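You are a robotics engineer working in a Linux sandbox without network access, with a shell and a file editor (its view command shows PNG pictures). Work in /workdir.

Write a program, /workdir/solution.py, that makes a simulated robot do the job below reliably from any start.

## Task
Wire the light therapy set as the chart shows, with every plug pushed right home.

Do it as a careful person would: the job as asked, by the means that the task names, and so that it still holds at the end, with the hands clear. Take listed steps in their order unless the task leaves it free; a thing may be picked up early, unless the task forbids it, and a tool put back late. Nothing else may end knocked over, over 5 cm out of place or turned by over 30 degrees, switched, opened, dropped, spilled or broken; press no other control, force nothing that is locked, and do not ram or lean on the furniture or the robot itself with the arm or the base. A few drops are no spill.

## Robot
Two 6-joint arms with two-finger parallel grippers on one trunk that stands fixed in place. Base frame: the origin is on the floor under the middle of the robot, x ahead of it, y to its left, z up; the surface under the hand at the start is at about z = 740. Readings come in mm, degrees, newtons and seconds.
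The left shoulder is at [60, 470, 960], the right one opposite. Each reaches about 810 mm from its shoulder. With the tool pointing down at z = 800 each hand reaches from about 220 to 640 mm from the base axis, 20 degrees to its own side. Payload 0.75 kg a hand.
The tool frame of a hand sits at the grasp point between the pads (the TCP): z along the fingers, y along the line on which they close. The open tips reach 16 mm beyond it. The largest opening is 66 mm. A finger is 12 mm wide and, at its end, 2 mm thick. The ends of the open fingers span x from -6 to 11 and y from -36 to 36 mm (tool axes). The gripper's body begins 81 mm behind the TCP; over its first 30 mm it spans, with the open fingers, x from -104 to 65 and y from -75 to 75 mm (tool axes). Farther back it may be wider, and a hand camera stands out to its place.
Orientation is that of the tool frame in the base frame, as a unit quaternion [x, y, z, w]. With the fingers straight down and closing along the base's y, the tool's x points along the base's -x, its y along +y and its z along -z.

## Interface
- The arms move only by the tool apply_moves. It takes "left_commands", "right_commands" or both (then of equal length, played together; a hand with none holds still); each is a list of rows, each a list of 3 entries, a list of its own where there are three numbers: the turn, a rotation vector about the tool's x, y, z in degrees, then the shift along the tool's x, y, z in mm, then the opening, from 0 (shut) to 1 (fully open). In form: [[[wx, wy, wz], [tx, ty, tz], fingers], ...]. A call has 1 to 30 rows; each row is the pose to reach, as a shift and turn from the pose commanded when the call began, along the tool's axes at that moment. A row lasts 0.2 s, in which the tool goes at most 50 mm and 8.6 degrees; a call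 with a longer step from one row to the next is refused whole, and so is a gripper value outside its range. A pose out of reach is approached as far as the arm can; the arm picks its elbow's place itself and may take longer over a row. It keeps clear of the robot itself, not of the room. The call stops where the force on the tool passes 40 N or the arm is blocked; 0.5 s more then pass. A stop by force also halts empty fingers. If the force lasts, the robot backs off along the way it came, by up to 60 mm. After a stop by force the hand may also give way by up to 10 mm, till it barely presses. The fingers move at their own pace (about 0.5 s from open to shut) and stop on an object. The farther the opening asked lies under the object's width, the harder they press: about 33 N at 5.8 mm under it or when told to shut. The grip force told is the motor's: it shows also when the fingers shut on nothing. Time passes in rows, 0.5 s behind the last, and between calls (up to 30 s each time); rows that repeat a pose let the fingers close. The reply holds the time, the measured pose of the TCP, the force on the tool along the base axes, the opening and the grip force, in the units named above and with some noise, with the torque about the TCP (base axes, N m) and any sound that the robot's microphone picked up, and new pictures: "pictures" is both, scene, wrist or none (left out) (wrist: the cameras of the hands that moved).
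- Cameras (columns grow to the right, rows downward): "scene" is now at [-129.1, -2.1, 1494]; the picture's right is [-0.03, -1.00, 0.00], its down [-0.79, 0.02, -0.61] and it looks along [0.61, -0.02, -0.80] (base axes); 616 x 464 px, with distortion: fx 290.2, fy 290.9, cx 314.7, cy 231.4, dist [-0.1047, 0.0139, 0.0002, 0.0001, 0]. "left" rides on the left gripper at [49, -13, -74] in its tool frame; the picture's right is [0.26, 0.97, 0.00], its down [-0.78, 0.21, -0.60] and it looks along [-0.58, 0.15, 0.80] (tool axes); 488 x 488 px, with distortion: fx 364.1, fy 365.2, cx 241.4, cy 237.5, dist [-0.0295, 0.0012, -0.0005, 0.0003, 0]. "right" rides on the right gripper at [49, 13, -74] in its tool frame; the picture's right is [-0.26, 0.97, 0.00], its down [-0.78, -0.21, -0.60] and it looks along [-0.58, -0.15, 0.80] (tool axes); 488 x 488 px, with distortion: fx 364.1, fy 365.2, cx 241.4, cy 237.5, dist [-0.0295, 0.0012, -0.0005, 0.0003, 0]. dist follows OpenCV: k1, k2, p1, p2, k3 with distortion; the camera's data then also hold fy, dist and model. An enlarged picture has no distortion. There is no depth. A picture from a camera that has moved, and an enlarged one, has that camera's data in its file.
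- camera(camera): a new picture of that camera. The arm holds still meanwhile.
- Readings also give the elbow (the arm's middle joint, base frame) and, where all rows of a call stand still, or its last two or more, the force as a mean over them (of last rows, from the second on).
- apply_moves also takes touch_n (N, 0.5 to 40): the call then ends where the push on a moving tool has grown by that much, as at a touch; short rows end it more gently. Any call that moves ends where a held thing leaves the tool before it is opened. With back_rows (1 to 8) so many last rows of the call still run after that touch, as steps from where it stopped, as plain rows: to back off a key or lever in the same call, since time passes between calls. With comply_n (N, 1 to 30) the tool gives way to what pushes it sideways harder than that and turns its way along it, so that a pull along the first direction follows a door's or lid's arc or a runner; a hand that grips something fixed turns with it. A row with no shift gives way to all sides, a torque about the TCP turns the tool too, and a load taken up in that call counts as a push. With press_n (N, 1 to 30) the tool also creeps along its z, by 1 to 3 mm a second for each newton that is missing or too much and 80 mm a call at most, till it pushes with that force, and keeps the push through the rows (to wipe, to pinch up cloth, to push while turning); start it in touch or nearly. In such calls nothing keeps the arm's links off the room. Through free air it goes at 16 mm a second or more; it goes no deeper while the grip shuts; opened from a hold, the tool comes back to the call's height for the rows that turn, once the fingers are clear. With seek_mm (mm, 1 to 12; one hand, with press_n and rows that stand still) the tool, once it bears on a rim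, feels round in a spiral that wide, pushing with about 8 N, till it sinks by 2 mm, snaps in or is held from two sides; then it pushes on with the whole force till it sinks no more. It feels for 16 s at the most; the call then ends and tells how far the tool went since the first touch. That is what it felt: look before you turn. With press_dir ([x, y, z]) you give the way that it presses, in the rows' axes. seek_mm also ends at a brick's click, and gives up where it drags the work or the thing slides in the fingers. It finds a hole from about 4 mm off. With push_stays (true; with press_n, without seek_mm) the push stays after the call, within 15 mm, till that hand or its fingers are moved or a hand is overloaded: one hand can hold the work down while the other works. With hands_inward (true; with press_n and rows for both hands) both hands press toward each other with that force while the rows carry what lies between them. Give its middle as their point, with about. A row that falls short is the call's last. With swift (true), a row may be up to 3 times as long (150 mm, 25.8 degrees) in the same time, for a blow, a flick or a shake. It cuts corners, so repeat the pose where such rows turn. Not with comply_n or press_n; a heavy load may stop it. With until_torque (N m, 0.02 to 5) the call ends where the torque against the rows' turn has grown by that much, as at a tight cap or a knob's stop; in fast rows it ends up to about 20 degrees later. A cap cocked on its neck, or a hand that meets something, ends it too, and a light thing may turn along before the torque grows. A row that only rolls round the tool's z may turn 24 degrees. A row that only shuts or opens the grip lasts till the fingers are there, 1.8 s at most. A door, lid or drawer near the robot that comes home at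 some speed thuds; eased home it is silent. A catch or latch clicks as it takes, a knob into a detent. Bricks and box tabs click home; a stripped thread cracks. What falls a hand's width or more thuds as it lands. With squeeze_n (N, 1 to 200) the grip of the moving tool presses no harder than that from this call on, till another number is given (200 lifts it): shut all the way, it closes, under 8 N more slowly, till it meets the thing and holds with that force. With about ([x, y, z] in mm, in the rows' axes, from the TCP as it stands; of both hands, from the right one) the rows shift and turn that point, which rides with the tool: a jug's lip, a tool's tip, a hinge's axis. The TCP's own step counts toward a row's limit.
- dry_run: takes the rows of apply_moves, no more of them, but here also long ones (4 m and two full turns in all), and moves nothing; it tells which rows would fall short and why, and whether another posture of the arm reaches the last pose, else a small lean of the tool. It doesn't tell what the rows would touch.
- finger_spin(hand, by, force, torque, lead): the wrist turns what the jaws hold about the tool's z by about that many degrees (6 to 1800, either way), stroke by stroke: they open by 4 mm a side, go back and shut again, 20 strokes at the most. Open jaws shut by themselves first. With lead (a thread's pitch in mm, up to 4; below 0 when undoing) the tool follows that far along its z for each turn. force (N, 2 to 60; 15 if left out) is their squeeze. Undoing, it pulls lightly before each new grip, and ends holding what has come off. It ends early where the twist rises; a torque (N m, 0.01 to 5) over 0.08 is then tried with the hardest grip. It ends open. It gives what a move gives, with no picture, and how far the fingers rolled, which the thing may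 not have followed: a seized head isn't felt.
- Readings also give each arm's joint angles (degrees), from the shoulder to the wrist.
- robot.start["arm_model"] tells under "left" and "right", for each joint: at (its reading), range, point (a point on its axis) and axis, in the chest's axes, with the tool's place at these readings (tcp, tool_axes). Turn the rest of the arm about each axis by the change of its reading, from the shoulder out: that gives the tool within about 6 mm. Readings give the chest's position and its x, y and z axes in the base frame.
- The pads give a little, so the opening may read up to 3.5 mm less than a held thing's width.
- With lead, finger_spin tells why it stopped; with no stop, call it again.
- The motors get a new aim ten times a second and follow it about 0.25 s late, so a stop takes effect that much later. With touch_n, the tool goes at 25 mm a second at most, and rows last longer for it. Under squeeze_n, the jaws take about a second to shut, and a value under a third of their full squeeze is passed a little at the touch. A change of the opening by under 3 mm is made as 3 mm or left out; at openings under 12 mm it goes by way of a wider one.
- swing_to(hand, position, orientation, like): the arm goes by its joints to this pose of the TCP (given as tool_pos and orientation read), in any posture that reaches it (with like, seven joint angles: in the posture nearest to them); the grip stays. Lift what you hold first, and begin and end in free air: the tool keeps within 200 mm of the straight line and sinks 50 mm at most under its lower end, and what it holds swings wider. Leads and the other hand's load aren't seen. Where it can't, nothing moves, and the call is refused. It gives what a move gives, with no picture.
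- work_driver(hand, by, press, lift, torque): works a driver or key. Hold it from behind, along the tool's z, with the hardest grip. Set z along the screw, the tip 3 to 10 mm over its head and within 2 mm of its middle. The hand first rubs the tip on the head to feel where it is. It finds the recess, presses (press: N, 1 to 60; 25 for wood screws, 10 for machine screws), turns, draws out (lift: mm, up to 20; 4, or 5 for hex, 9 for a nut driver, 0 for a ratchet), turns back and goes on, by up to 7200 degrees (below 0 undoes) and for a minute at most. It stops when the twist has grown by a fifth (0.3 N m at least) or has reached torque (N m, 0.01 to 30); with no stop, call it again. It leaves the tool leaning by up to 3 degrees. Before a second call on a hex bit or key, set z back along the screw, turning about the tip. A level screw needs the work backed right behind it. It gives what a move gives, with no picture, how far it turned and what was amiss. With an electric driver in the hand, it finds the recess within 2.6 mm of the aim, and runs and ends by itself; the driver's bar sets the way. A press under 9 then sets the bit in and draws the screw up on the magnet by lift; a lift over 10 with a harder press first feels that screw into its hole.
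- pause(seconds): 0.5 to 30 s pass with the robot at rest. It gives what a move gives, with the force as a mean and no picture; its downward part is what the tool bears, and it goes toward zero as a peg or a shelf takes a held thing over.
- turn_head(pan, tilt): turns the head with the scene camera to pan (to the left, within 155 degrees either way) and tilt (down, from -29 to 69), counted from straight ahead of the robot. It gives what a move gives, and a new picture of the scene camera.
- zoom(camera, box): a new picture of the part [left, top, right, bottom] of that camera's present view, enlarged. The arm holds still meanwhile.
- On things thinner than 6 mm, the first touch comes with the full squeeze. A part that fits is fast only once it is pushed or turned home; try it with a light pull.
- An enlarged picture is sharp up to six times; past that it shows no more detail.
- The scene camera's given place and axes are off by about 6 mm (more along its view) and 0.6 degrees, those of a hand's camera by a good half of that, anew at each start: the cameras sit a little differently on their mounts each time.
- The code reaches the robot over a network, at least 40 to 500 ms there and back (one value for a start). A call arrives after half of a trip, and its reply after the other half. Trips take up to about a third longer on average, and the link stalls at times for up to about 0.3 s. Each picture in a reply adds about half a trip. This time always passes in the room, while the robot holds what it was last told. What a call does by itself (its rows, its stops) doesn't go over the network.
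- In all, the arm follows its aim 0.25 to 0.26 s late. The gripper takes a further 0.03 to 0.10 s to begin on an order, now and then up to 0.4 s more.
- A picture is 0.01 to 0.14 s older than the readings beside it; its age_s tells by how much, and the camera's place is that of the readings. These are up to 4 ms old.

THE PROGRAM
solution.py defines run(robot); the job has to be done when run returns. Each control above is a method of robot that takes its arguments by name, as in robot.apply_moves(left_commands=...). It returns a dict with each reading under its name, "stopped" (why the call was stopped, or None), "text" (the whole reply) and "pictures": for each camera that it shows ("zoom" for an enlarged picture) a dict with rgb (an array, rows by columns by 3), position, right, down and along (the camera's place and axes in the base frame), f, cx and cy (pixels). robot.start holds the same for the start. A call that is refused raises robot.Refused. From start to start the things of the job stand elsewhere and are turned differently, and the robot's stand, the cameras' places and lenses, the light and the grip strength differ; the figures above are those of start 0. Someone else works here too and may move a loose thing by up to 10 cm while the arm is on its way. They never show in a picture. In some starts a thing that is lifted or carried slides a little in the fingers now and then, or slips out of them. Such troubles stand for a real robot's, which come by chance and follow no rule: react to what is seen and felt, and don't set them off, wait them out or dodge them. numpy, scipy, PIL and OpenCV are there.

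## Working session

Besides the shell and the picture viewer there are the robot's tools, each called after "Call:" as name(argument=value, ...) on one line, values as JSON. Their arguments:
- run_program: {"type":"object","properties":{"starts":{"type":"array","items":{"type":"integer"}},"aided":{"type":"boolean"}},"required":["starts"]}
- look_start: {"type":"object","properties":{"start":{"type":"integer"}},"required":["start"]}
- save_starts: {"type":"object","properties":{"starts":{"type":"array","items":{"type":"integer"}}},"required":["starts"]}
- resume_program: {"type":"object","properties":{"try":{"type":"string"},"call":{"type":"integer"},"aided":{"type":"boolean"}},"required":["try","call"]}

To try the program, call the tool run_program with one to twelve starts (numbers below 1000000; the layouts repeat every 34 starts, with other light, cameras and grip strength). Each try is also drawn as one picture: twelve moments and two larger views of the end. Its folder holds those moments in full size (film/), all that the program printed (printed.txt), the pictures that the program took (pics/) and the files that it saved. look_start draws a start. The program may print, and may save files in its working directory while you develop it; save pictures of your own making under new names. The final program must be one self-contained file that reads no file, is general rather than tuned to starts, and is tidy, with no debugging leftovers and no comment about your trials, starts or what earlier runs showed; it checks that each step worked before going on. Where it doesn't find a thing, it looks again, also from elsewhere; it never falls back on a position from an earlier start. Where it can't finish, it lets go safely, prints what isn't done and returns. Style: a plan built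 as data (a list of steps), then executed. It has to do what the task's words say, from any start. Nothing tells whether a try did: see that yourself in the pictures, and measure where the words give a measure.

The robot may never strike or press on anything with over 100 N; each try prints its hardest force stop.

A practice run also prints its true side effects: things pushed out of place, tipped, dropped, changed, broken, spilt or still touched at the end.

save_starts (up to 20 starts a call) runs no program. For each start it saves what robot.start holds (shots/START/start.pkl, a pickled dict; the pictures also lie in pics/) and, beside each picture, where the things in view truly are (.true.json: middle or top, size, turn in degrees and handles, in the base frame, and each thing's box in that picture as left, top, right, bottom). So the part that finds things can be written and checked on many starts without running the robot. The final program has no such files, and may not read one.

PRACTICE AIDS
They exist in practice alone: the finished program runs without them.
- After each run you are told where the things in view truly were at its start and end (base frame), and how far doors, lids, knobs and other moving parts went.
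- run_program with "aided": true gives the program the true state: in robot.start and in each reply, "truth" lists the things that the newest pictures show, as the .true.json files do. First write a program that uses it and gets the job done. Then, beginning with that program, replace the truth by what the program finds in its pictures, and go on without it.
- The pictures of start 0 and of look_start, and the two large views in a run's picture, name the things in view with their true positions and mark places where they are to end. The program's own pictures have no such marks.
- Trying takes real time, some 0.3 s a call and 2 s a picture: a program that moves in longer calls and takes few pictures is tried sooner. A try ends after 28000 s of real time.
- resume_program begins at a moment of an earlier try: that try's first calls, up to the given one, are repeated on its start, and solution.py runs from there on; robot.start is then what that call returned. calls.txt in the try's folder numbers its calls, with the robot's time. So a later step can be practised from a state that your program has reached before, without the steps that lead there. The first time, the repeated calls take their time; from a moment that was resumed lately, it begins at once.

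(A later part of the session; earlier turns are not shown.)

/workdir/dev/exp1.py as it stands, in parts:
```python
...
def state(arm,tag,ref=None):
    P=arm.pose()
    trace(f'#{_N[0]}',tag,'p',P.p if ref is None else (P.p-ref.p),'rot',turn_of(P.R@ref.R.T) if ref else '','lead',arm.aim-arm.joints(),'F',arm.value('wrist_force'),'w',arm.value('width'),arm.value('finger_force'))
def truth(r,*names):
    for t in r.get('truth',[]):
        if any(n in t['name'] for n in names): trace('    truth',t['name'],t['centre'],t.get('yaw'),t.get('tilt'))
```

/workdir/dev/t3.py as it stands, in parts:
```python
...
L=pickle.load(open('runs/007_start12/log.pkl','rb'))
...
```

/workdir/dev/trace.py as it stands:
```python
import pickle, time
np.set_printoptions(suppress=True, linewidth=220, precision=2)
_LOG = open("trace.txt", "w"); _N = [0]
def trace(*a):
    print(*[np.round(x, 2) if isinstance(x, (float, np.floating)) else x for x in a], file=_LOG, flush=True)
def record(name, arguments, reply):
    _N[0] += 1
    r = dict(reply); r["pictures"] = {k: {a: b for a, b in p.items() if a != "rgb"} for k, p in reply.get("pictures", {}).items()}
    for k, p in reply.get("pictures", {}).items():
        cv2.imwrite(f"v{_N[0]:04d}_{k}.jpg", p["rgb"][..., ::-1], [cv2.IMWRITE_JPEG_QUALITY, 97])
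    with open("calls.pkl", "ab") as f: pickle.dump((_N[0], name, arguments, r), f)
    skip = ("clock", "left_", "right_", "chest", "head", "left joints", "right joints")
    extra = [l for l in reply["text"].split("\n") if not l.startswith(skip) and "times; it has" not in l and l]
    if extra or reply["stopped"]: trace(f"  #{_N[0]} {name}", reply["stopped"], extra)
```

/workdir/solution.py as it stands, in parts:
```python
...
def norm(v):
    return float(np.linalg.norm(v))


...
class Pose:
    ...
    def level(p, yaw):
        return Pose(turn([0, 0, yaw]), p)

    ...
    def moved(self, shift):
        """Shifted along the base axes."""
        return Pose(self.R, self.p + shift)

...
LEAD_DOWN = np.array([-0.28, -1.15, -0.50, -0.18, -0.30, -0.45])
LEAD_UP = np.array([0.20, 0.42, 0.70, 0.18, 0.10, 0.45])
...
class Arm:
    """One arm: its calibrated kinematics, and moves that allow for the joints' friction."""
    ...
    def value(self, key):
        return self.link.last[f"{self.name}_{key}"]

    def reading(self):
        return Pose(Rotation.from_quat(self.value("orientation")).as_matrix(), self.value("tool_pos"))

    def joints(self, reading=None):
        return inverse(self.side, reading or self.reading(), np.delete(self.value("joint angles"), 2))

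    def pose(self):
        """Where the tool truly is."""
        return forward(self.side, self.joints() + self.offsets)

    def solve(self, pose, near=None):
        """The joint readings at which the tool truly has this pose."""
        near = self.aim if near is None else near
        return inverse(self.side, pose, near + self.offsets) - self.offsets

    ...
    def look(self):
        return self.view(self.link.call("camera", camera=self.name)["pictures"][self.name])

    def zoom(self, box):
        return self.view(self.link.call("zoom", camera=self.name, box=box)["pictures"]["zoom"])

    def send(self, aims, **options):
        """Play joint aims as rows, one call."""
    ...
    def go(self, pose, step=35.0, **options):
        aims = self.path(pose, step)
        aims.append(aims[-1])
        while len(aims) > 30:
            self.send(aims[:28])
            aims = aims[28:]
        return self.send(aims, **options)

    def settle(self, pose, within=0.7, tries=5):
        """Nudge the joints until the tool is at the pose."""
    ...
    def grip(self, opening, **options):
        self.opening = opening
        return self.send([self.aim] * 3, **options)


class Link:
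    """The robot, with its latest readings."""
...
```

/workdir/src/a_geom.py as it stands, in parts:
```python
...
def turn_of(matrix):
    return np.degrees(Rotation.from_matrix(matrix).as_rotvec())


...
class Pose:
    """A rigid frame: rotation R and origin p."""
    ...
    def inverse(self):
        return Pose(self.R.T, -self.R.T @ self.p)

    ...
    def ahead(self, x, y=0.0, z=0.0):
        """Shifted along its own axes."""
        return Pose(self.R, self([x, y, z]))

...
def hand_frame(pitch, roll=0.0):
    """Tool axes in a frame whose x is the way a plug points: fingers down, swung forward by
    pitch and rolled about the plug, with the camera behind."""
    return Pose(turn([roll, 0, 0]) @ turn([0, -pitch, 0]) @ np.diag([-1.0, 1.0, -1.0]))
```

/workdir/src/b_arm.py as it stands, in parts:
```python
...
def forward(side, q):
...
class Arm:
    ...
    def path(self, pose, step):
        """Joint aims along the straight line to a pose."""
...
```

```bash
cd /workdir && cat > dev/load.py <<'E'
import pickle,sys,os
def lib(*extra):
    ns={'trace':lambda *a:None,'record':lambda *a:None,'__name__':'lib'}
    import glob
    src=''.join(open(f).read() for f in sorted(glob.glob('/workdir/src/*.py')))
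    exec(compile(src,'lib','exec'),ns)
    for e in extra: exec(open(e).read(),ns)
    ns['np'].set_printoptions(suppress=True,linewidth=220,precision=2)
    return ns
def calls(run):
    out={}
    with open(f'/workdir/runs/{run}/calls.pkl','rb') as f:
        while True:
            try: n,name,args,r=pickle.load(f)
            except EOFError: break
            out[n]=(name,args,r)
    return out
def pic(run,C,n,k=None):
    import cv2
    k=k or list(C[n][2]['pictures'])[0]
    p=dict(C[n][2]['pictures'][k]); p['rgb']=cv2.imread(f'/workdir/runs/{run}/v{n:04d}_{k}.jpg')[...,::-1].copy(); return p
E
cat > dev/t5.py <<'E'
import sys; sys.path.insert(0,'dev'); from load import *
globals().update(lib())
for run in ('009_start12','009_start46'):
    C=calls(run); amp=np.array([.6,1.5,1.2,1,1,1])
    seq=list(np.arange(0,1.01,.1))+list(np.arange(1,-1.01,-.1))+list(np.arange(-1,1.01,.25))+[0,1]
    q0=None
    for n,k in zip(range(4,47),seq):
        r=C[n][2]; P=Pose(Rotation.from_quat(r['left_orientation']).as_matrix(),r['left_tool_pos'])
        q=inverse(1,P); qj=np.delete(r['left_joint angles'],2)
        if q0 is None: q0=inverse(1,Pose(p=[480,75,850])*hand_frame(30))
        if run.endswith('12') or n%3==0: print(f'{k:5.2f}',q-q0,qj-q0,r['left_wrist_force'],r['left_wrist_torque'])
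E
python3 dev/t5.py
```

```text
 0.00 [ 0.19  0.1  -0.43  0.5   0.82 -0.02] [ 0.11  0.13 -0.38  0.54  0.61 -0.1 ] [-6.5, 9.1, 1.8] [-0.05, 0.02, -0.09]
 0.10 [ 0.14  0.28 -0.26  0.36  0.5   0.17] [ 0.11  0.43 -0.48  0.34  0.61  0.1 ] [-5.8, 7.9, 1.7] [0.07, 0.12, 0.02]
 0.20 [ 0.19  0.45 -0.18  0.25  0.61  0.54] [ 0.21  0.63 -0.48  0.44  0.81  0.3 ] [-5.4, 5.3, 2.3] [0.01, -0.03, -0.04]
 0.30 [ 0.19  0.63 -0.5   0.36  0.63  0.44] [ 0.21  0.73 -0.48  0.44  0.51  0.4 ] [-1.4, 1.8, 3.3] [0.12, 0.06, 0.01]
 0.40 [ 0.26  0.81 -0.4   0.37  0.82  0.52] [ 0.21  0.93 -0.48  0.34  0.81  0.5 ] [-0.9, 2.6, 3.1] [0.17, 0.05, -0.02]
 0.50 [ 0.29  0.86 -0.    0.65  0.83  0.95] [ 0.21  1.03 -0.28  0.74  0.91  0.8 ] [-4.6, 5.8, 1.8] [-0.08, -0.09, 0.01]
 0.60 [ 0.27  1.02 -0.11  0.69  0.68  0.95] [ 0.21  1.13 -0.18  0.74  0.71  0.8 ] [2.0, -1.4, 1.9] [0.08, 0.09, 0.07]
 0.70 [ 0.36  1.21 -0.14  0.63  0.82  1.08] [ 0.31  1.33 -0.18  0.64  0.81  1.1 ] [0.4, 0.6, 2.5] [-0.01, 0.07, -0.09]
 0.80 [ 0.33  1.29 -0.11  1.04  1.14  0.99] [ 0.31  1.43 -0.18  0.94  1.11  1.1 ] [0.0, 1.9, 2.1] [-0.08, -0.03, 0.06]
 0.90 [0.54 1.64 0.2  1.08 1.27 1.4 ] [ 0.51  1.83 -0.08  1.24  1.41  1.1 ] [-5.1, 6.9, 1.3] [-0.09, -0.04, 0.02]
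 1.00 [0.48 1.64 0.43 1.02 0.96 1.13] [0.51 1.83 0.22 0.94 1.01 1.1 ] [2.3, -2.1, 1.4] [0.12, -0.03, 0.04]
 1.00 [0.48 1.65 0.44 1.02 0.95 1.14] [0.51 1.83 0.22 0.94 1.01 1.1 ] [2.6, -2.9, 1.8] [0.15, 0.03, 0.0]
 0.90 [0.53 1.66 0.45 1.16 1.24 1.05] [0.51 1.83 0.22 1.24 1.31 0.9 ] [-6.8, 9.3, 1.9] [-0.06, -0.07, 0.02]
 0.80 [0.51 1.74 0.25 1.27 1.24 0.94] [0.51 1.83 0.12 1.34 1.21 0.8 ] [-2.8, 1.7, 0.6] [0.03, 0.05, 0.14]
 0.70 [0.54 1.72 0.2  0.62 0.99 0.92] [0.51 1.83 0.02 0.74 1.01 0.8 ] [0.0, 0.8, 0.6] [0.06, 0.1, -0.01]
 0.60 [ 0.51  1.7  -0.03  0.73  1.23  0.84] [ 0.51  1.83 -0.18  0.74  1.31  0.8 ] [-6.3, 6.5, -0.6] [-0.07, -0.09, -0.01]
 0.50 [ 0.53  1.74 -0.17  0.85  0.84  0.74] [ 0.51  1.83 -0.18  0.84  0.81  0.7 ] [0.7, -1.9, -0.7] [0.09, -0.02, 0.13]
 0.40 [ 0.51  1.71 -0.13  0.43  0.64  0.78] [ 0.51  1.83 -0.18  0.44  0.61  0.7 ] [0.9, -1.1, -1.4] [0.07, 0.09, 0.08]
 0.30 [ 0.51  1.7  -0.22  0.41  0.86  0.84] [ 0.51  1.83 -0.38  0.54  0.91  0.7 ] [-3.0, 3.9, -3.0] [-0.1, -0.08, 0.04]
 0.20 [ 0.49  1.73 -0.27  0.31  0.15  0.69] [ 0.41  1.83 -0.38  0.44  0.21  0.5 ] [2.2, -2.8, -3.8] [-0.02, 0.09, 0.12]
 0.10 [ 0.5   1.71 -0.45  0.17  0.37  0.69] [ 0.41  1.83 -0.58  0.34  0.51  0.5 ] [-2.2, 1.4, -3.1] [-0.14, -0.02, 0.05]
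 0.00 [ 0.5   1.74 -0.59  0.22  0.47  0.62] [ 0.41  1.83 -0.68  0.34  0.51  0.4 ] [0.1, -0.2, -3.3] [0.06, 0.05, 0.09]
-0.10 [ 0.48  1.7  -0.62 -0.22  0.44  0.61] [ 0.41  1.83 -0.78 -0.06  0.51  0.4 ] [-0.6, 0.4, -5.4] [-0.07, 0.03, -0.03]
-0.20 [ 0.27  1.43 -0.63 -0.07  0.02  0.47] [ 0.21  1.63 -0.88  0.04  0.11  0.4 ] [2.7, -3.6, -5.1] [0.11, 0.01, 0.1]
-0.30 [ 0.27  1.17 -0.67 -0.43 -0.08  0.29] [ 0.21  1.33 -0.88 -0.26  0.01  0.1 ] [1.3, -3.4, -3.9] [0.08, 0.0, 0.06]
-0.40 [ 0.21  1.24 -1.22 -0.08  0.37 -0.07] [ 0.21  1.33 -1.18 -0.06  0.21 -0.1 ] [-0.6, 0.4, -4.6] [-0.08, -0.08, 0.03]
-0.50 [ 0.2   1.04 -1.21 -0.4   0.01  0.03] [ 0.21  1.13 -1.28 -0.26 -0.09 -0.1 ] [2.4, -4.1, -4.2] [0.1, 0.01, 0.08]
-0.60 [ 0.19  0.83 -1.02 -0.8  -0.15  0.06] [ 0.11  1.03 -1.28 -0.56 -0.09 -0.2 ] [1.2, -2.3, -4.3] [-0.02, 0.06, 0.03]
-0.70 [ 0.    0.85 -1.37 -0.35 -0.06 -0.24] [-0.09  0.93 -1.38 -0.36 -0.29 -0.3 ] [-0.8, -1.3, -5.0] [0.0, -0.02, 0.1]
-0.80 [-0.12  0.38 -1.36 -0.41 -0.84 -0.47] [-0.09  0.53 -1.48 -0.36 -0.79 -0.6 ] [4.5, -6.9, -3.6] [0.0, 0.15, 0.19]
-0.90 [-0.12  0.08 -1.21 -0.91 -0.89 -0.68] [-0.09  0.23 -1.48 -0.76 -0.79 -0.8 ] [3.8, -4.9, -3.8] [0.05, 0.09, 0.01]
-1.00 [-0.11  0.12 -1.45 -0.88 -0.58 -0.68] [-0.09  0.23 -1.68 -0.76 -0.49 -0.8 ] [-1.5, -0.3, -5.0] [-0.06, -0.06, 0.0]
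-1.00 [-0.11  0.11 -1.46 -0.88 -0.57 -0.69] [-0.09  0.23 -1.68 -0.76 -0.49 -0.8 ] [-0.5, 0.5, -5.2] [-0.06, -0.11, -0.03]
-0.75 [-0.08  0.16 -1.55 -0.74 -0.17 -0.62] [-0.09  0.23 -1.68 -0.66 -0.29 -0.7 ] [0.5, -0.5, -2.3] [0.02, -0.13, -0.1]
-0.50 [-0.13  0.12 -1.45 -0.42  0.1  -0.43] [-0.09  0.23 -1.68 -0.36  0.11 -0.5 ] [-0.6, 1.4, -1.3] [-0.01, -0.11, -0.13]
-0.25 [-0.06  0.1  -0.86 -0.43  0.1   0.24] [-0.09  0.23 -1.08 -0.26  0.11  0.1 ] [-0.4, 1.5, 1.8] [-0.01, -0.06, -0.02]
 0.00 [-0.04  0.17 -0.58 -0.1   0.17  0.49] [ 0.01  0.23 -0.58 -0.16  0.11  0.4 ] [-2.6, 2.6, 0.5] [-0.08, -0.07, -0.01]
 0.25 [ 0.12  0.41 -0.46  0.14  0.39  0.41] [ 0.11  0.53 -0.58  0.14  0.41  0.4 ] [1.1, 1.8, 2.4] [0.12, -0.03, -0.11]
 0.50 [ 0.17  0.69 -0.08  0.29  0.25  0.66] [ 0.11  0.83 -0.18  0.34  0.31  0.6 ] [0.6, -1.6, 3.4] [0.05, -0.05, -0.1]
 0.75 [ 0.4   1.34 -0.09  0.61  1.18  1.08] [ 0.41  1.53 -0.18  0.64  1.11  1.  ] [-1.2, 3.8, 1.5] [-0.08, -0.1, 0.05]
 1.00 [0.48 1.62 0.11 0.84 1.23 1.35] [0.51 1.73 0.02 0.84 1.11 1.2 ] [2.4, -0.9, 2.8] [0.1, 0.06, -0.07]
 0.00 [ 0.39  1.66 -0.64  0.29  0.56  0.53] [ 0.31  1.73 -0.78  0.34  0.51  0.4 ] [-2.1, 2.2, -4.1] [0.01, 0.11, 0.16]
 1.00 [0.58 1.52 0.37 0.77 1.11 1.43] [0.61 1.73 0.02 0.84 1.21 1.2 ] [1.8, -1.0, 2.5] [-0.05, 0.0, -0.14]
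 0.20 [ 0.13  0.42 -0.06  0.56  0.54  0.57] [ 0.11  0.63 -0.28  0.64  0.61  0.5 ] [-7.2, 9.3, 0.7] [-0.11, -0.09, 0.02]
 0.50 [ 0.32  0.91 -0.1   0.53  0.75  0.71] [ 0.31  1.03 -0.18  0.54  0.71  0.6 ] [-1.3, 2.5, 1.1] [0.03, -0.04, -0.14]
 0.80 [0.36 1.38 0.29 0.99 1.02 1.17] [0.31 1.53 0.12 1.04 1.11 1.  ] [-3.0, 3.4, 2.0] [-0.06, -0.1, 0.0]
 1.00 [0.57 1.64 0.24 1.06 1.22 1.34] [0.61 1.83 0.12 1.04 1.21 1.3 ] [-0.2, 0.7, 2.8] [0.03, 0.04, -0.1]
 0.70 [0.58 1.73 0.18 0.79 1.01 1.09] [ 0.61  1.93 -0.08  0.94  1.11  0.9 ] [-0.2, -0.4, -1.0] [0.12, 0.05, 0.03]
 0.40 [0.6  1.8  0.06 0.45 0.43 0.73] [ 0.61  1.93 -0.08  0.54  0.41  0.6 ] [2.9, -3.0, -1.6] [0.0, 0.08, 0.04]
 0.10 [ 0.55  1.82 -0.34  0.14  0.44  0.67] [ 0.51  1.93 -0.48  0.24  0.51  0.5 ] [-2.1, 1.2, -4.6] [-0.09, -0.06, 0.01]
-0.20 [ 0.35  1.52 -0.93  0.29  0.29  0.12] [ 0.31  1.63 -1.08  0.34  0.31  0.  ] [2.0, -3.8, -4.2] [0.06, 0.06, 0.05]
-0.50 [ 0.15  1.03 -1.09 -0.17  0.01 -0.01] [ 0.11  1.13 -1.18 -0.16  0.01 -0.1 ] [-0.9, -0.1, -3.8] [-0.12, -0.05, 0.02]
-0.80 [-0.11  0.74 -1.56 -0.36 -0.22 -0.61] [-0.09  0.83 -1.58 -0.36 -0.29 -0.7 ] [0.5, -2.4, -5.4] [0.08, -0.03, 0.09]
-1.00 [-0.16  0.57 -2.08 -0.64 -0.07 -0.69] [-0.19  0.73 -2.18 -0.56 -0.09 -0.8 ] [-0.8, -0.4, -4.7] [0.0, -0.07, 0.09]
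-0.25 [-0.12  0.52 -1.63 -0.22  0.29  0.06] [-0.19  0.63 -1.78 -0.06  0.31 -0.2 ] [4.4, -3.5, 1.2] [-0.06, -0.01, -0.09]
 0.50 [ 0.1   0.97 -0.35  0.67  0.5   0.54] [ 0.11  1.13 -0.58  0.74  0.51  0.4 ] [0.1, 1.3, 1.8] [-0.04, 0.0, -0.11]
 0.00 [ 0.46  1.63 -0.41  0.36  0.77  0.31] [ 0.41  1.73 -0.58  0.44  0.81  0.2 ] [-0.2, -0.3, -5.0] [0.02, 0.08, 0.13]
```

```bash
cd /workdir && cat > dev/t6.py <<'E'
import sys; sys.path.insert(0,'dev'); from load import *
globals().update(lib())
def jac(s,q,off=0):
    P=forward(s,q); J=np.zeros((6,6))
    for j in range(6):
        P1=forward(s,q+np.eye(6)[j]*.01); J[:,j]=np.r_[(P1.ahead(0,0,off).p-P.ahead(0,0,off).p)*.18/np.pi,turn_of(P1.R@P.R.T)]/.01
    return J
for run in ('009_start12','009_start46'):
    C=calls(run); amp=np.array([.6,1.5,1.2,1,1,1])
    seq=list(np.arange(0,1.01,.1))+list(np.arange(1,-1.01,-.1))+list(np.arange(-1,1.01,.25))+[0,1]
    q0=inverse(1,Pose(p=[480,75,850])*hand_frame(30))
    for off in (0,-200):
      A=[];B=[]
      for n,k in zip(range(4,47),seq):
        r=C[n][2]; P=Pose(Rotation.from_quat(r['left_orientation']).as_matrix(),r['left_tool_pos'])
        q=inverse(1,P); J=jac(1,q,off)
        A.append(q0+amp*k-q); B.append(-np.r_[J[:3,:3].T@r['left_wrist_force'],J[3:,3:].T@r['left_wrist_torque']])
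      A=np.array(A);B=np.array(B)
      print(run,off)
      for j in range(6):
        c=np.polyfit(A[:,j],B[:,j],1); print('  ',j,c,(B[:,j]-np.polyval(c,A[:,j])).std().round(2),np.percentile(A[:,j],[5,95]),np.percentile(B[:,j],[5,95]))
E
python3 dev/t6.py
```

```text
009_start12 0
   0 [1.55 0.38] 0.48 [-0.5   0.12] [-0.86  1.14]
   1 [2.08 1.18] 0.63 [-1.83 -0.04] [-2.96  1.65]
   2 [ 2.08 -1.9 ] 1.29 [0.26 0.99] [-2.75  1.57]
   3 [0.16 0.01] 0.06 [-0.39  0.2 ] [-0.12  0.12]
   4 [-0.14 -0.06] 0.09 [-0.64  0.05] [-0.14  0.1 ]
   5 [0.18 0.05] 0.07 [-0.66 -0.08] [-0.11  0.11]
009_start12 -200
   0 [1.   0.19] 0.32 [-0.5   0.12] [-0.58  0.66]
   1 [2.29 1.59] 0.38 [-1.83 -0.04] [-2.61  1.64]
   2 [ 1.94 -1.57] 0.68 [0.26 0.99] [-1.5   1.01]
   3 [0.16 0.01] 0.06 [-0.39  0.2 ] [-0.12  0.12]
   4 [-0.14 -0.06] 0.09 [-0.64  0.05] [-0.14  0.1 ]
   5 [0.18 0.05] 0.07 [-0.66 -0.08] [-0.11  0.11]
009_start46 0
   0 [1.43 0.31] 0.45 [-0.49  0.15] [-0.84  1.04]
   1 [1.93 1.18] 0.8 [-2.   -0.08] [-2.88  1.82]
   2 [ 2.84 -2.46] 1.05 [0.3  1.24] [-2.79  1.75]
   3 [0.12 0.01] 0.06 [-0.46  0.04] [-0.1   0.11]
   4 [0.04 0.02] 0.09 [-0.78  0.05] [-0.12  0.12]
   5 [0.25 0.07] 0.07 [-0.57 -0.02] [-0.13  0.13]
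009_start46 -200
   0 [0.98 0.17] 0.24 [-0.49  0.15] [-0.48  0.59]
   1 [2.14 1.56] 0.38 [-2.   -0.08] [-2.68  1.47]
   2 [ 1.59 -1.43] 0.65 [0.3  1.24] [-1.35  1.03]
   3 [0.12 0.01] 0.06 [-0.46  0.04] [-0.1   0.11]
   4 [0.04 0.02] 0.09 [-0.78  0.05] [-0.12  0.12]
   5 [0.25 0.07] 0.07 [-0.57 -0.02] [-0.13  0.13]
```

```bash
cd /workdir
cat > dev/run3.py <<'E'
def run(robot):
    link=Link(robot); L,R=Arm(link,'left'),Arm(link,'right')
    for a in (L,R): a.go(Pose(p=[250,380*a.side,1050])*hand_frame(0))
    out=[]
    for a,P in ((L,Pose.level([440,400,780],-40)*hand_frame(10)),(R,Pose.level([440,-400,780],-20)*hand_frame(15,-25))):
        a.opening=0; a.go(P.moved([0,0,100])); a.go(P)
        a.send(a.path(P.moved([0,0,-50]),5),touch_n=4); trace(a.reading().p)
        a.aim=a.joints(); Q=forward(a.side,a.aim)
        for d in [(0,0,0),(0,0,-5),(0,0,-10),(0,0,-15),(0,0,-20),(0,0,-26),(5,0,-26),(10,0,-26),(15,0,-26),(0,0,-26),(-8,0,-26),(-15,0,-26),(0,0,-26),(0,8,-26),(0,15,-26),(0,0,-26),(0,-8,-26),(0,-15,-26),(0,0,-26),(0,0,-15),(0,0,0),(0,0,30)]:
            r=a.send([inverse(a.side,Q.moved(d),a.aim)]*3)
            if r['stopped']: a.aim=a.joints()
            out.append((a.name,a.aim.copy(),a.joints(),a.value('mean force'),a.value('wrist_torque')))
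            trace(d,a.reading().p-Q.p,a.aim-a.joints(),a.value('mean force'),a.value('wrist_torque'))
    pickle.dump(out,open('steps.pkl','wb'))
E
cat src/*.py dev/trace.py dev/exp1.py dev/run3.py > solution.py
```

```text
(no output)
```

Call:
run_program(starts=[12])

```text
start 12: the program crashed; ended at 65 s after 45 calls; force stops 20, the hardest at 64 N; side effects: none; picture: runs/010_start12/film.png
truly, at the start (base frame, mm): red lead middle [314.0, 183.0, 752.0]; red plug middle [294.0, 39.0, 756.0], turned -55.0 degrees; red plug middle [335.0, 40.0, 756.0], turned -5.0 degrees; yellow lead middle [316.0, -204.0, 752.0]; yellow plug middle [294.0, -69.0, 756.0], turned -174.0 degrees; yellow plug middle [336.0, -68.0, 756.0], turned -166.0 degrees; black lead middle [398.0, 184.0, 752.0]; black plug middle [377.0, 50.0, 756.0], turned -30.0 degrees; black plug middle [419.0, 51.0, 756.0], turned -92.0 degrees; blue lead middle [400.0, -204.0, 752.0]; blue plug middle [378.0, -60.0, 756.0], turned -5.0 degrees; blue plug middle [420.0, -60.0, 756.0], turned -172.0 degrees; lead board middle [357.0, -10.0, 744.0], turned -90.0 degrees; blue light panel middle [560.0, 218.0, 813.0], turned -71.0 degrees; red light panel middle [567.0, -214.0, 813.0], turned -91.0 degrees; light controller middle [590.0, 0.0, 782.0], turned -90.0 degrees
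truly, at the end (base frame, mm): red lead middle [314.0, 183.0, 752.0]; red plug middle [294.0, 39.0, 756.0], turned -55.0 degrees; red plug middle [335.0, 40.0, 756.0], turned -5.0 degrees; yellow lead middle [316.0, -204.0, 752.0]; yellow plug middle [294.0, -69.0, 756.0], turned -174.0 degrees; yellow plug middle [336.0, -68.0, 756.0], turned -166.0 degrees; black lead middle [398.0, 184.0, 752.0]; black plug middle [377.0, 50.0, 756.0], turned -30.0 degrees; black plug middle [419.0, 51.0, 756.0], turned -92.0 degrees; blue lead middle [400.0, -204.0, 752.0]; blue plug middle [378.0, -60.0, 756.0], turned -5.0 degrees; blue plug middle [420.0, -60.0, 756.0], turned -172.0 degrees; power pack middle [563.0, 379.0, 771.0], turned -70.0 degrees; session timer middle [585.0, -336.0, 782.0], turned -87.0 degrees; red light panel middle [567.0, -214.0, 813.0], turned -91.0 degrees; blue light panel middle [560.0, 218.0, 813.0], turned -71.0 degrees
Traceback (most recent call last):
  File "solution.py", line 373, in run
    out.append((a.name,a.aim.copy(),a.joints(),a.value('mean force'),a.value('wrist_torque')))
                                               ~~~~~~~^^^^^^^^^^^^^^
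  File "solution.py", line 141, in value
    return self.link.last[f"{self.name}_{key}"]
           ~~~~~~~~~~~~~~^^^^^^^^^^^^^^^^^^^^^^
KeyError: 'right_mean force'
```

```bash
cd /workdir/runs/010_start12 && cut -c1-260 trace.txt | sed 's/\[.stopped in row.*//' | head -50
```

```text
  #5 apply_moves stopped in row 6 (left hand): the force on the tool changed by as much as was asked; the commanded pose now lies on the row's line, as far along as the tool got 
[437.5 395.1 755.7]
(0, 0, 0) [-0.  0.  0.] [ 0.  0.  0. -0.  0. -0.] [-1.09, 0.2, 3.51] [0.09, -0.04, -0.01]
(0, 0, -5) [0.1 0.1 0. ] [ 0.03  0.84 -0.1   0.28 -0.61 -0.3 ] [-4.2, 0.99, 9.29] [0.12, 0.16, 0.04]
(0, 0, -10) [ 0.2  0.2 -0.3] [ 0.12  1.62 -0.2   0.31 -1.23 -0.33] [-11.37, 2.79, 24.04] [0.17, 0.32, 0.03]
  #9 apply_moves stopped in row 3 (left hand): the force on the tool passed its limit at 45 N (the readings are from after the stop); the commanded pose is now the measured one ['stops so far: 1, the hardest at 45 N', 'stopped in row 3 (left hand): the force o
(0, 0, -15) [-0.5 -0.8  0.5] [0. 0. 0. 0. 0. 0.] [-16.64, 3.83, 34.41] [0.02, 0.06, 0.03]
  #10 apply_moves stopped in row 3 (left hand): the force on the tool passed its limit at 51 N (the readings are from after the stop); the commanded pose is now the measured one ['stops so far: 2, the hardest at 51 N', 'stopped in row 3 (left hand): the force 
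(0, 0, -20) [-0.  -0.3  0. ] [0. 0. 0. 0. 0. 0.] [-19.57, 3.13, 35.6] [0.04, -0.02, -0.06]
  #11 apply_moves stopped in row 3 (left hand): the force on the tool passed its limit at 64 N (the readings are from after the stop); the commanded pose is now the measured one ['stops so far: 3, the hardest at 64 N', 'stopped in row 3 (left hand): the force 
(0, 0, -26) [-0.  -0.3  0. ] [0. 0. 0. 0. 0. 0.] [-17.14, 4.82, 40.02] [0.12, 0.01, 0.06]
  #12 apply_moves stopped in row 3 (left hand): the force on the tool passed its limit at 49 N (the readings are from after the stop); the commanded pose is now the measured one ['stops so far: 4, the hardest at 64 N', 'stopped in row 3 (left hand): the force 
(5, 0, -26) [ 0.4 -0.3 -0.1] [0. 0. 0. 0. 0. 0.] [-26.79, 4.46, 40.05] [0.15, 0.03, 0.07]
  #13 apply_moves stopped in row 3 (left hand): the force on the tool passed its limit at 57 N (the readings are from after the stop); the commanded pose is now the measured one ['stops so far: 5, the hardest at 64 N', 'stopped in row 3 (left hand): the force 
(10, 0, -26) [ 0.5 -0.2  0. ] [0. 0. 0. 0. 0. 0.] [-30.71, 5.93, 44.73] [-0.01, 0.19, 0.0]
  #14 apply_moves stopped in row 3 (left hand): the force on the tool passed its limit at 50 N (the readings are from after the stop); the commanded pose is now the measured one ['stops so far: 6, the hardest at 64 N', 'stopped in row 3 (left hand): the force 
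(15, 0, -26) [ 0.7  0.  -0.1] [0. 0. 0. 0. 0. 0.] [-31.54, 5.02, 43.76] [0.09, -0.03, 0.04]
  #15 apply_moves stopped in row 3 (left hand): the force on the tool passed its limit at 49 N (the readings are from after the stop); the commanded pose is now the measured one ['stops so far: 7, the hardest at 64 N', 'stopped in row 3 (left hand): the force 
(0, 0, -26) [ 0.4 -0.1  0. ] [0. 0. 0. 0. 0. 0.] [-16.14, 4.26, 42.13] [-0.03, 0.07, 0.07]
  #16 apply_moves stopped in row 3 (left hand): the force on the tool passed its limit at 48 N (the readings are from after the stop); the commanded pose is now the measured one ['stops so far: 8, the hardest at 64 N', 'stopped in row 3 (left hand): the force 
(-8, 0, -26) [ 0.3 -0.5  0.1] [0. 0. 0. 0. 0. 0.] [-13.01, 4.75, 40.93] [0.09, -0.04, 0.06]
  #17 apply_moves stopped in row 3 (left hand): the force on the tool passed its limit at 50 N (the readings are from after the stop); the commanded pose is now the measured one ['stops so far: 9, the hardest at 64 N', 'stopped in row 3 (left hand): the force 
(-15, 0, -26) [-0.5 -1.   0.1] [0. 0. 0. 0. 0. 0.] [-9.84, 2.61, 39.42] [0.04, -0.06, 0.01]
  #18 apply_moves stopped in row 3 (left hand): the force on the tool passed its limit at 48 N (the readings are from after the stop); the commanded pose is now the measured one ['stops so far: 10, the hardest at 64 N', 'stopped in row 3 (left hand): the force
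(0, 0, -26) [-0.  -0.6 -0.1] [0. 0. 0. 0. 0. 0.] [-25.2, 5.78, 39.91] [0.12, 0.01, 0.06]
  #19 apply_moves stopped in row 3 (left hand): the force on the tool passed its limit at 58 N (the readings are from after the stop); the commanded pose is now the measured one ['stops so far: 11, the hardest at 64 N', 'stopped in row 3 (left hand): the force
(0, 8, -26) [-0.  -0.4  0.2] [0. 0. 0. 0. 0. 0.] [-19.4, 1.62, 39.19] [-0.05, 0.07, 0.01]
  #20 apply_moves stopped in row 3 (left hand): the force on the tool passed its limit at 58 N (the readings are from after the stop); the commanded pose is now the measured one ['stops so far: 12, the hardest at 64 N', 'stopped in row 3 (left hand): the force
(0, 15, -26) [-0.  -0.7  0.2] [0. 0. 0. 0. 0. 0.] [-21.31, -2.3, 37.3] [0.12, 0.01, -0.02]
  #21 apply_moves stopped in row 3 (left hand): the force on the tool passed its limit at 59 N (the readings are from after the stop); the commanded pose is now the measured one ['stops so far: 13, the hardest at 64 N', 'stopped in row 3 (left hand): the force
(0, 0, -26) [ 0.3 -0.6  0.2] [0. 0. 0. 0. 0. 0.] [-20.21, 4.61, 37.58] [0.08, 0.12, -0.02]
  #22 apply_moves stopped in row 3 (left hand): the force on the tool passed its limit at 49 N (the readings are from after the stop); the commanded pose is now the measured one ['stops so far: 14, the hardest at 64 N', 'stopped in row 3 (left hand): the force
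(0, -8, -26) [ 0.3 -0.6  0.2] [0. 0. 0. 0. 0. 0.] [-21.37, 8.04, 40.47] [0.08, 0.02, 0.08]
  #23 apply_moves stopped in row 3 (left hand): the force on the tool passed its limit at 50 N (the readings are from after the stop); the commanded pose is now the measured one ['stops so far: 15, the hardest at 64 N', 'stopped in row 3 (left hand): the force
(0, -15, -26) [ 0.5 -0.5  0.1] [0. 0. 0. 0. 0. 0.] [-23.04, 9.27, 41.05] [0.02, 0.04, 0.2]
  #24 apply_moves stopped in row 3 (left hand): the force on the tool passed its limit at 62 N (the readings are from after the stop); the commanded pose is now the measured one ['stops so far: 16, the hardest at 64 N', 'stopped in row 3 (left hand): the force
(0, 0, -26) [ 0.5 -0.6  0.1] [0. 0. 0. 0. 0. 0.] [-19.79, 5.29, 41.22] [0.11, 0.01, 0.02]
  #25 apply_moves stopped in row 3 (left hand): the force on the tool passed its limit at 40 N (the readings are from after the stop); the commanded pose is now the measured one ['stops so far: 17, the hardest at 64 N', 'stopped in row 3 (left hand): the force
(0, 0, -15) [ 0.5 -0.7  0.2] [0. 0. 0. 0. 0. 0.] [-18.33, 3.19, 30.4] [0.14, -0.03, 0.08]
  #26 apply_moves None ['stops so far: 17, the hardest at 64 N']
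(0, 0, 0) [ 0.5 -0.9  0.4] [-0.14  0.14 -0.24 -0.22  0.58  0.1 ] [-3.05, -0.15, 1.62] [-0.03, -0.06, 0.0]
  #27 apply_moves None ['stops so far: 17, the hardest at 64 N']
(0, 0, 30) [-3.  -0.1 23.4] [-0.13 -0.86 -0.29  0.    0.57  0.41] [2.4, -0.62, -5.08] [-0.01, -0.1, -0.03]
  #28 apply_moves None ['stops so far: 17, the hardest at 64 N']
  #29 apply_moves None ['stops so far: 17, the hardest at 64 N']
  #30 apply_moves stopped in row 5 (right hand): the force on the tool changed by as much as was asked; the commanded pose now lies on the row's line, as far along as the tool got ['stops so far: 17, the hardest at 64 N', "stopped in row 5 (right hand): the fo
[ 435.7 -392.7  762.1]
  #31 apply_moves None ['stops so far: 17, the hardest at 64 N']
(0, 0, 0) [0. 0. 0.] [ 0.  0.  0. -0.  0.  0.] [4.07, 1.46, -2.87] [0.04, -0.11, 0.08]
  #32 apply_moves None ['stops so far: 17, the hardest at 64 N']
```

```bash
cd /workdir
cat > dev/run4.py <<'E'
KJ=np.array([1.6,4.6,4.0,0.5,0.8,0.4])
def jacobian(s,q,point):
    P=forward(s,q); loc=P.inverse()(point)
    return np.array([(forward(s,q+np.eye(6)[j]*.01)(loc)-point)/.01 for j in range(6)]).T
def plugtruth(r,name,near):
    c=[t for t in r.get('truth',[]) if t['name']==name]
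    c=[t for t in c if norm(np.array(t['centre'])-near)<12]
    return np.array(c[0]['centre']) if c else None
def run(robot):
    link=Link(robot); L,R=Arm(link,'left'),Arm(link,'right')
    for a in (L,R): a.go(Pose(p=[250,380*a.side,1050])*hand_frame(0))
    ctrl=Pose.level([530,0,740],0)
    L.offsets=np.array([-1.63,-0.31,0.79,4.41,-0.28,-1.26]); L.mount=np.array([2.3,-2.24,0.64,0.18,0.13,0.02])
    for (name,plug,pin,sock,pitch) in (('black plug',Pose.level([419,37,756.5],-90),10,ctrl.ahead(0,78,26),25),('red plug',Pose.level([335,36,756.5],-90),30,Pose.level([560,218,766],19).ahead(-42.5),20)):
        G=plug.ahead(-17)*hand_frame(pitch); G=G.ahead(0,0,-12.5)
        L.go(G.moved([0,0,80])); L.grip(34)
        L.go(G.ahead(0,0,-40)); L.look()
        L.go(G.ahead(0,0,-8),step=10); L.go(G,step=4); L.settle(G,1.2,3); state(L,'down',G); L.look()
        L.grip(0); state(L,'shut',G); truth(link.last,name); inhand=L.pose().inverse()*plug
        L.go(G.moved([0,0,60]),step=15); state(L,'lifted'); L.look(); L.zoom([164,110,324,270])
        def at(d): return sock.ahead(-d)*inhand.inverse()
        mid=np.array([pin-(38+pin)/2,0,0]); est=[]
        L.go(at(pin+50).moved([0,0,30])); L.look()
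        for d in (40,36,32,28,24,20,16,12):
            L.go(at(pin+d),step=8); P=L.pose(); c=plugtruth(link.last,name,(P*inhand)(mid))
            if c is not None: est.append((P*inhand).inverse()(c)-mid)
            if d in (40,24,12): L.zoom([164,110,324,270])
        trace('inhand',np.array(est)); inhand=inhand.ahead(*np.mean(est,0))
        def show(tag):
            P=sock.inverse()*L.pose()*inhand
            trace(f'#{_N[0]}',tag,'tip',P([pin,0,0]),'rot',turn_of(P.R),'lead',L.aim-L.joints(),'F',sock.R.T@L.value('wrist_force'),[ (t['name'][:9],t['centre']) for t in link.last['truth'] if (t['name']==name and norm(t['centre']-sock.p)<60) or (norm(t['centre']-sock.p)<70 and t.get('tilt')==0)])
        for d in (8,5,3):
            L.go(at(pin+d)); show(d)
        corr=np.zeros(6)
        def push(x,F):
            nonlocal corr
            goal=L.solve(at(pin-x)); way=L.solve(at(pin-x-3))-goal
            tau=jacobian(L.side,goal+L.offsets,sock.p).T@(sock.R[:,0]*F)*.18/np.pi
            L.send([goal+np.where(way>0,LEAD_UP,LEAD_DOWN)*np.clip(abs(way)/.05,0,1)+tau/KJ+corr]*2)
        for x in (-1.5,0,1,2,3):
            push(x,0); show(f'x={x}')
        L.zoom([164,110,324,270])
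        for F in (2,4,4,6,6,8,8,10,12,14,16,18,20,22,24):
            x=(sock.inverse()*L.pose()*inhand)([pin,0,0])[0]
            push(x+2,F); show(f'F={F}')
            if x>pin+6: break
        L.zoom([164,110,324,270])
        x=(sock.inverse()*L.pose()*inhand)([pin,0,0])[0]
        push(x,0); show('relax'); L.zoom([164,110,324,270])
        L.grip(32); L.look(); L.go(L.pose().ahead(0,0,-50)); show('away'); L.look()
        L.go(L.pose().moved([-50,0,50]))
E
cat src/*.py dev/trace.py dev/exp1.py dev/run4.py > solution.py
```

```text
(no output)
```

Call:
run_program(starts=[12], aided=true)

```text
start 12: the program ran to its end; ended at 134 s after 114 calls; force stops 0; side effects: none; picture: runs/011_start12/film.png
truly, at the start (base frame, mm): red lead middle [314.0, 183.0, 752.0]; red plug middle [294.0, 39.0, 756.0], turned -55.0 degrees; red plug middle [335.0, 40.0, 756.0], turned -5.0 degrees; yellow lead middle [316.0, -204.0, 752.0]; yellow plug middle [294.0, -69.0, 756.0], turned -174.0 degrees; yellow plug middle [336.0, -68.0, 756.0], turned -166.0 degrees; black lead middle [398.0, 184.0, 752.0]; black plug middle [377.0, 50.0, 756.0], turned -30.0 degrees; black plug middle [419.0, 51.0, 756.0], turned -92.0 degrees; blue lead middle [400.0, -204.0, 752.0]; blue plug middle [378.0, -60.0, 756.0], turned -5.0 degrees; blue plug middle [420.0, -60.0, 756.0], turned -172.0 degrees; lead board middle [357.0, -10.0, 744.0], turned -90.0 degrees; blue light panel middle [560.0, 218.0, 813.0], turned -71.0 degrees; red light panel middle [567.0, -214.0, 813.0], turned -91.0 degrees; light controller middle [590.0, 0.0, 782.0], turned -90.0 degrees
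truly, at the end (base frame, mm): red lead middle [361.0, 216.0, 755.0]; red plug middle [295.0, 51.0, 757.0], turned 4.0 degrees; red plug middle [555.0, 223.0, 770.0], turned 111.0 degrees; yellow lead middle [316.0, -204.0, 752.0]; yellow plug middle [294.0, -69.0, 756.0], turned -174.0 degrees; yellow plug middle [336.0, -68.0, 756.0], turned -166.0 degrees; black lead middle [415.0, 178.0, 750.0]; black plug middle [375.0, 39.0, 757.0], turned 0.0 degrees; black plug middle [535.0, 75.0, 748.0], turned -124.0 degrees; blue lead middle [400.0, -204.0, 752.0]; blue plug middle [378.0, -60.0, 756.0], turned -5.0 degrees; blue plug middle [420.0, -60.0, 756.0], turned -172.0 degrees; blue light panel middle [600.0, 237.0, 813.0], turned -73.0 degrees; power pack middle [563.0, 379.0, 771.0], turned -70.0 degrees; light controller middle [608.0, 1.0, 782.0], turned -100.0 degrees; lead board middle [357.0, -10.0, 744.0], turned -90.0 degrees
```

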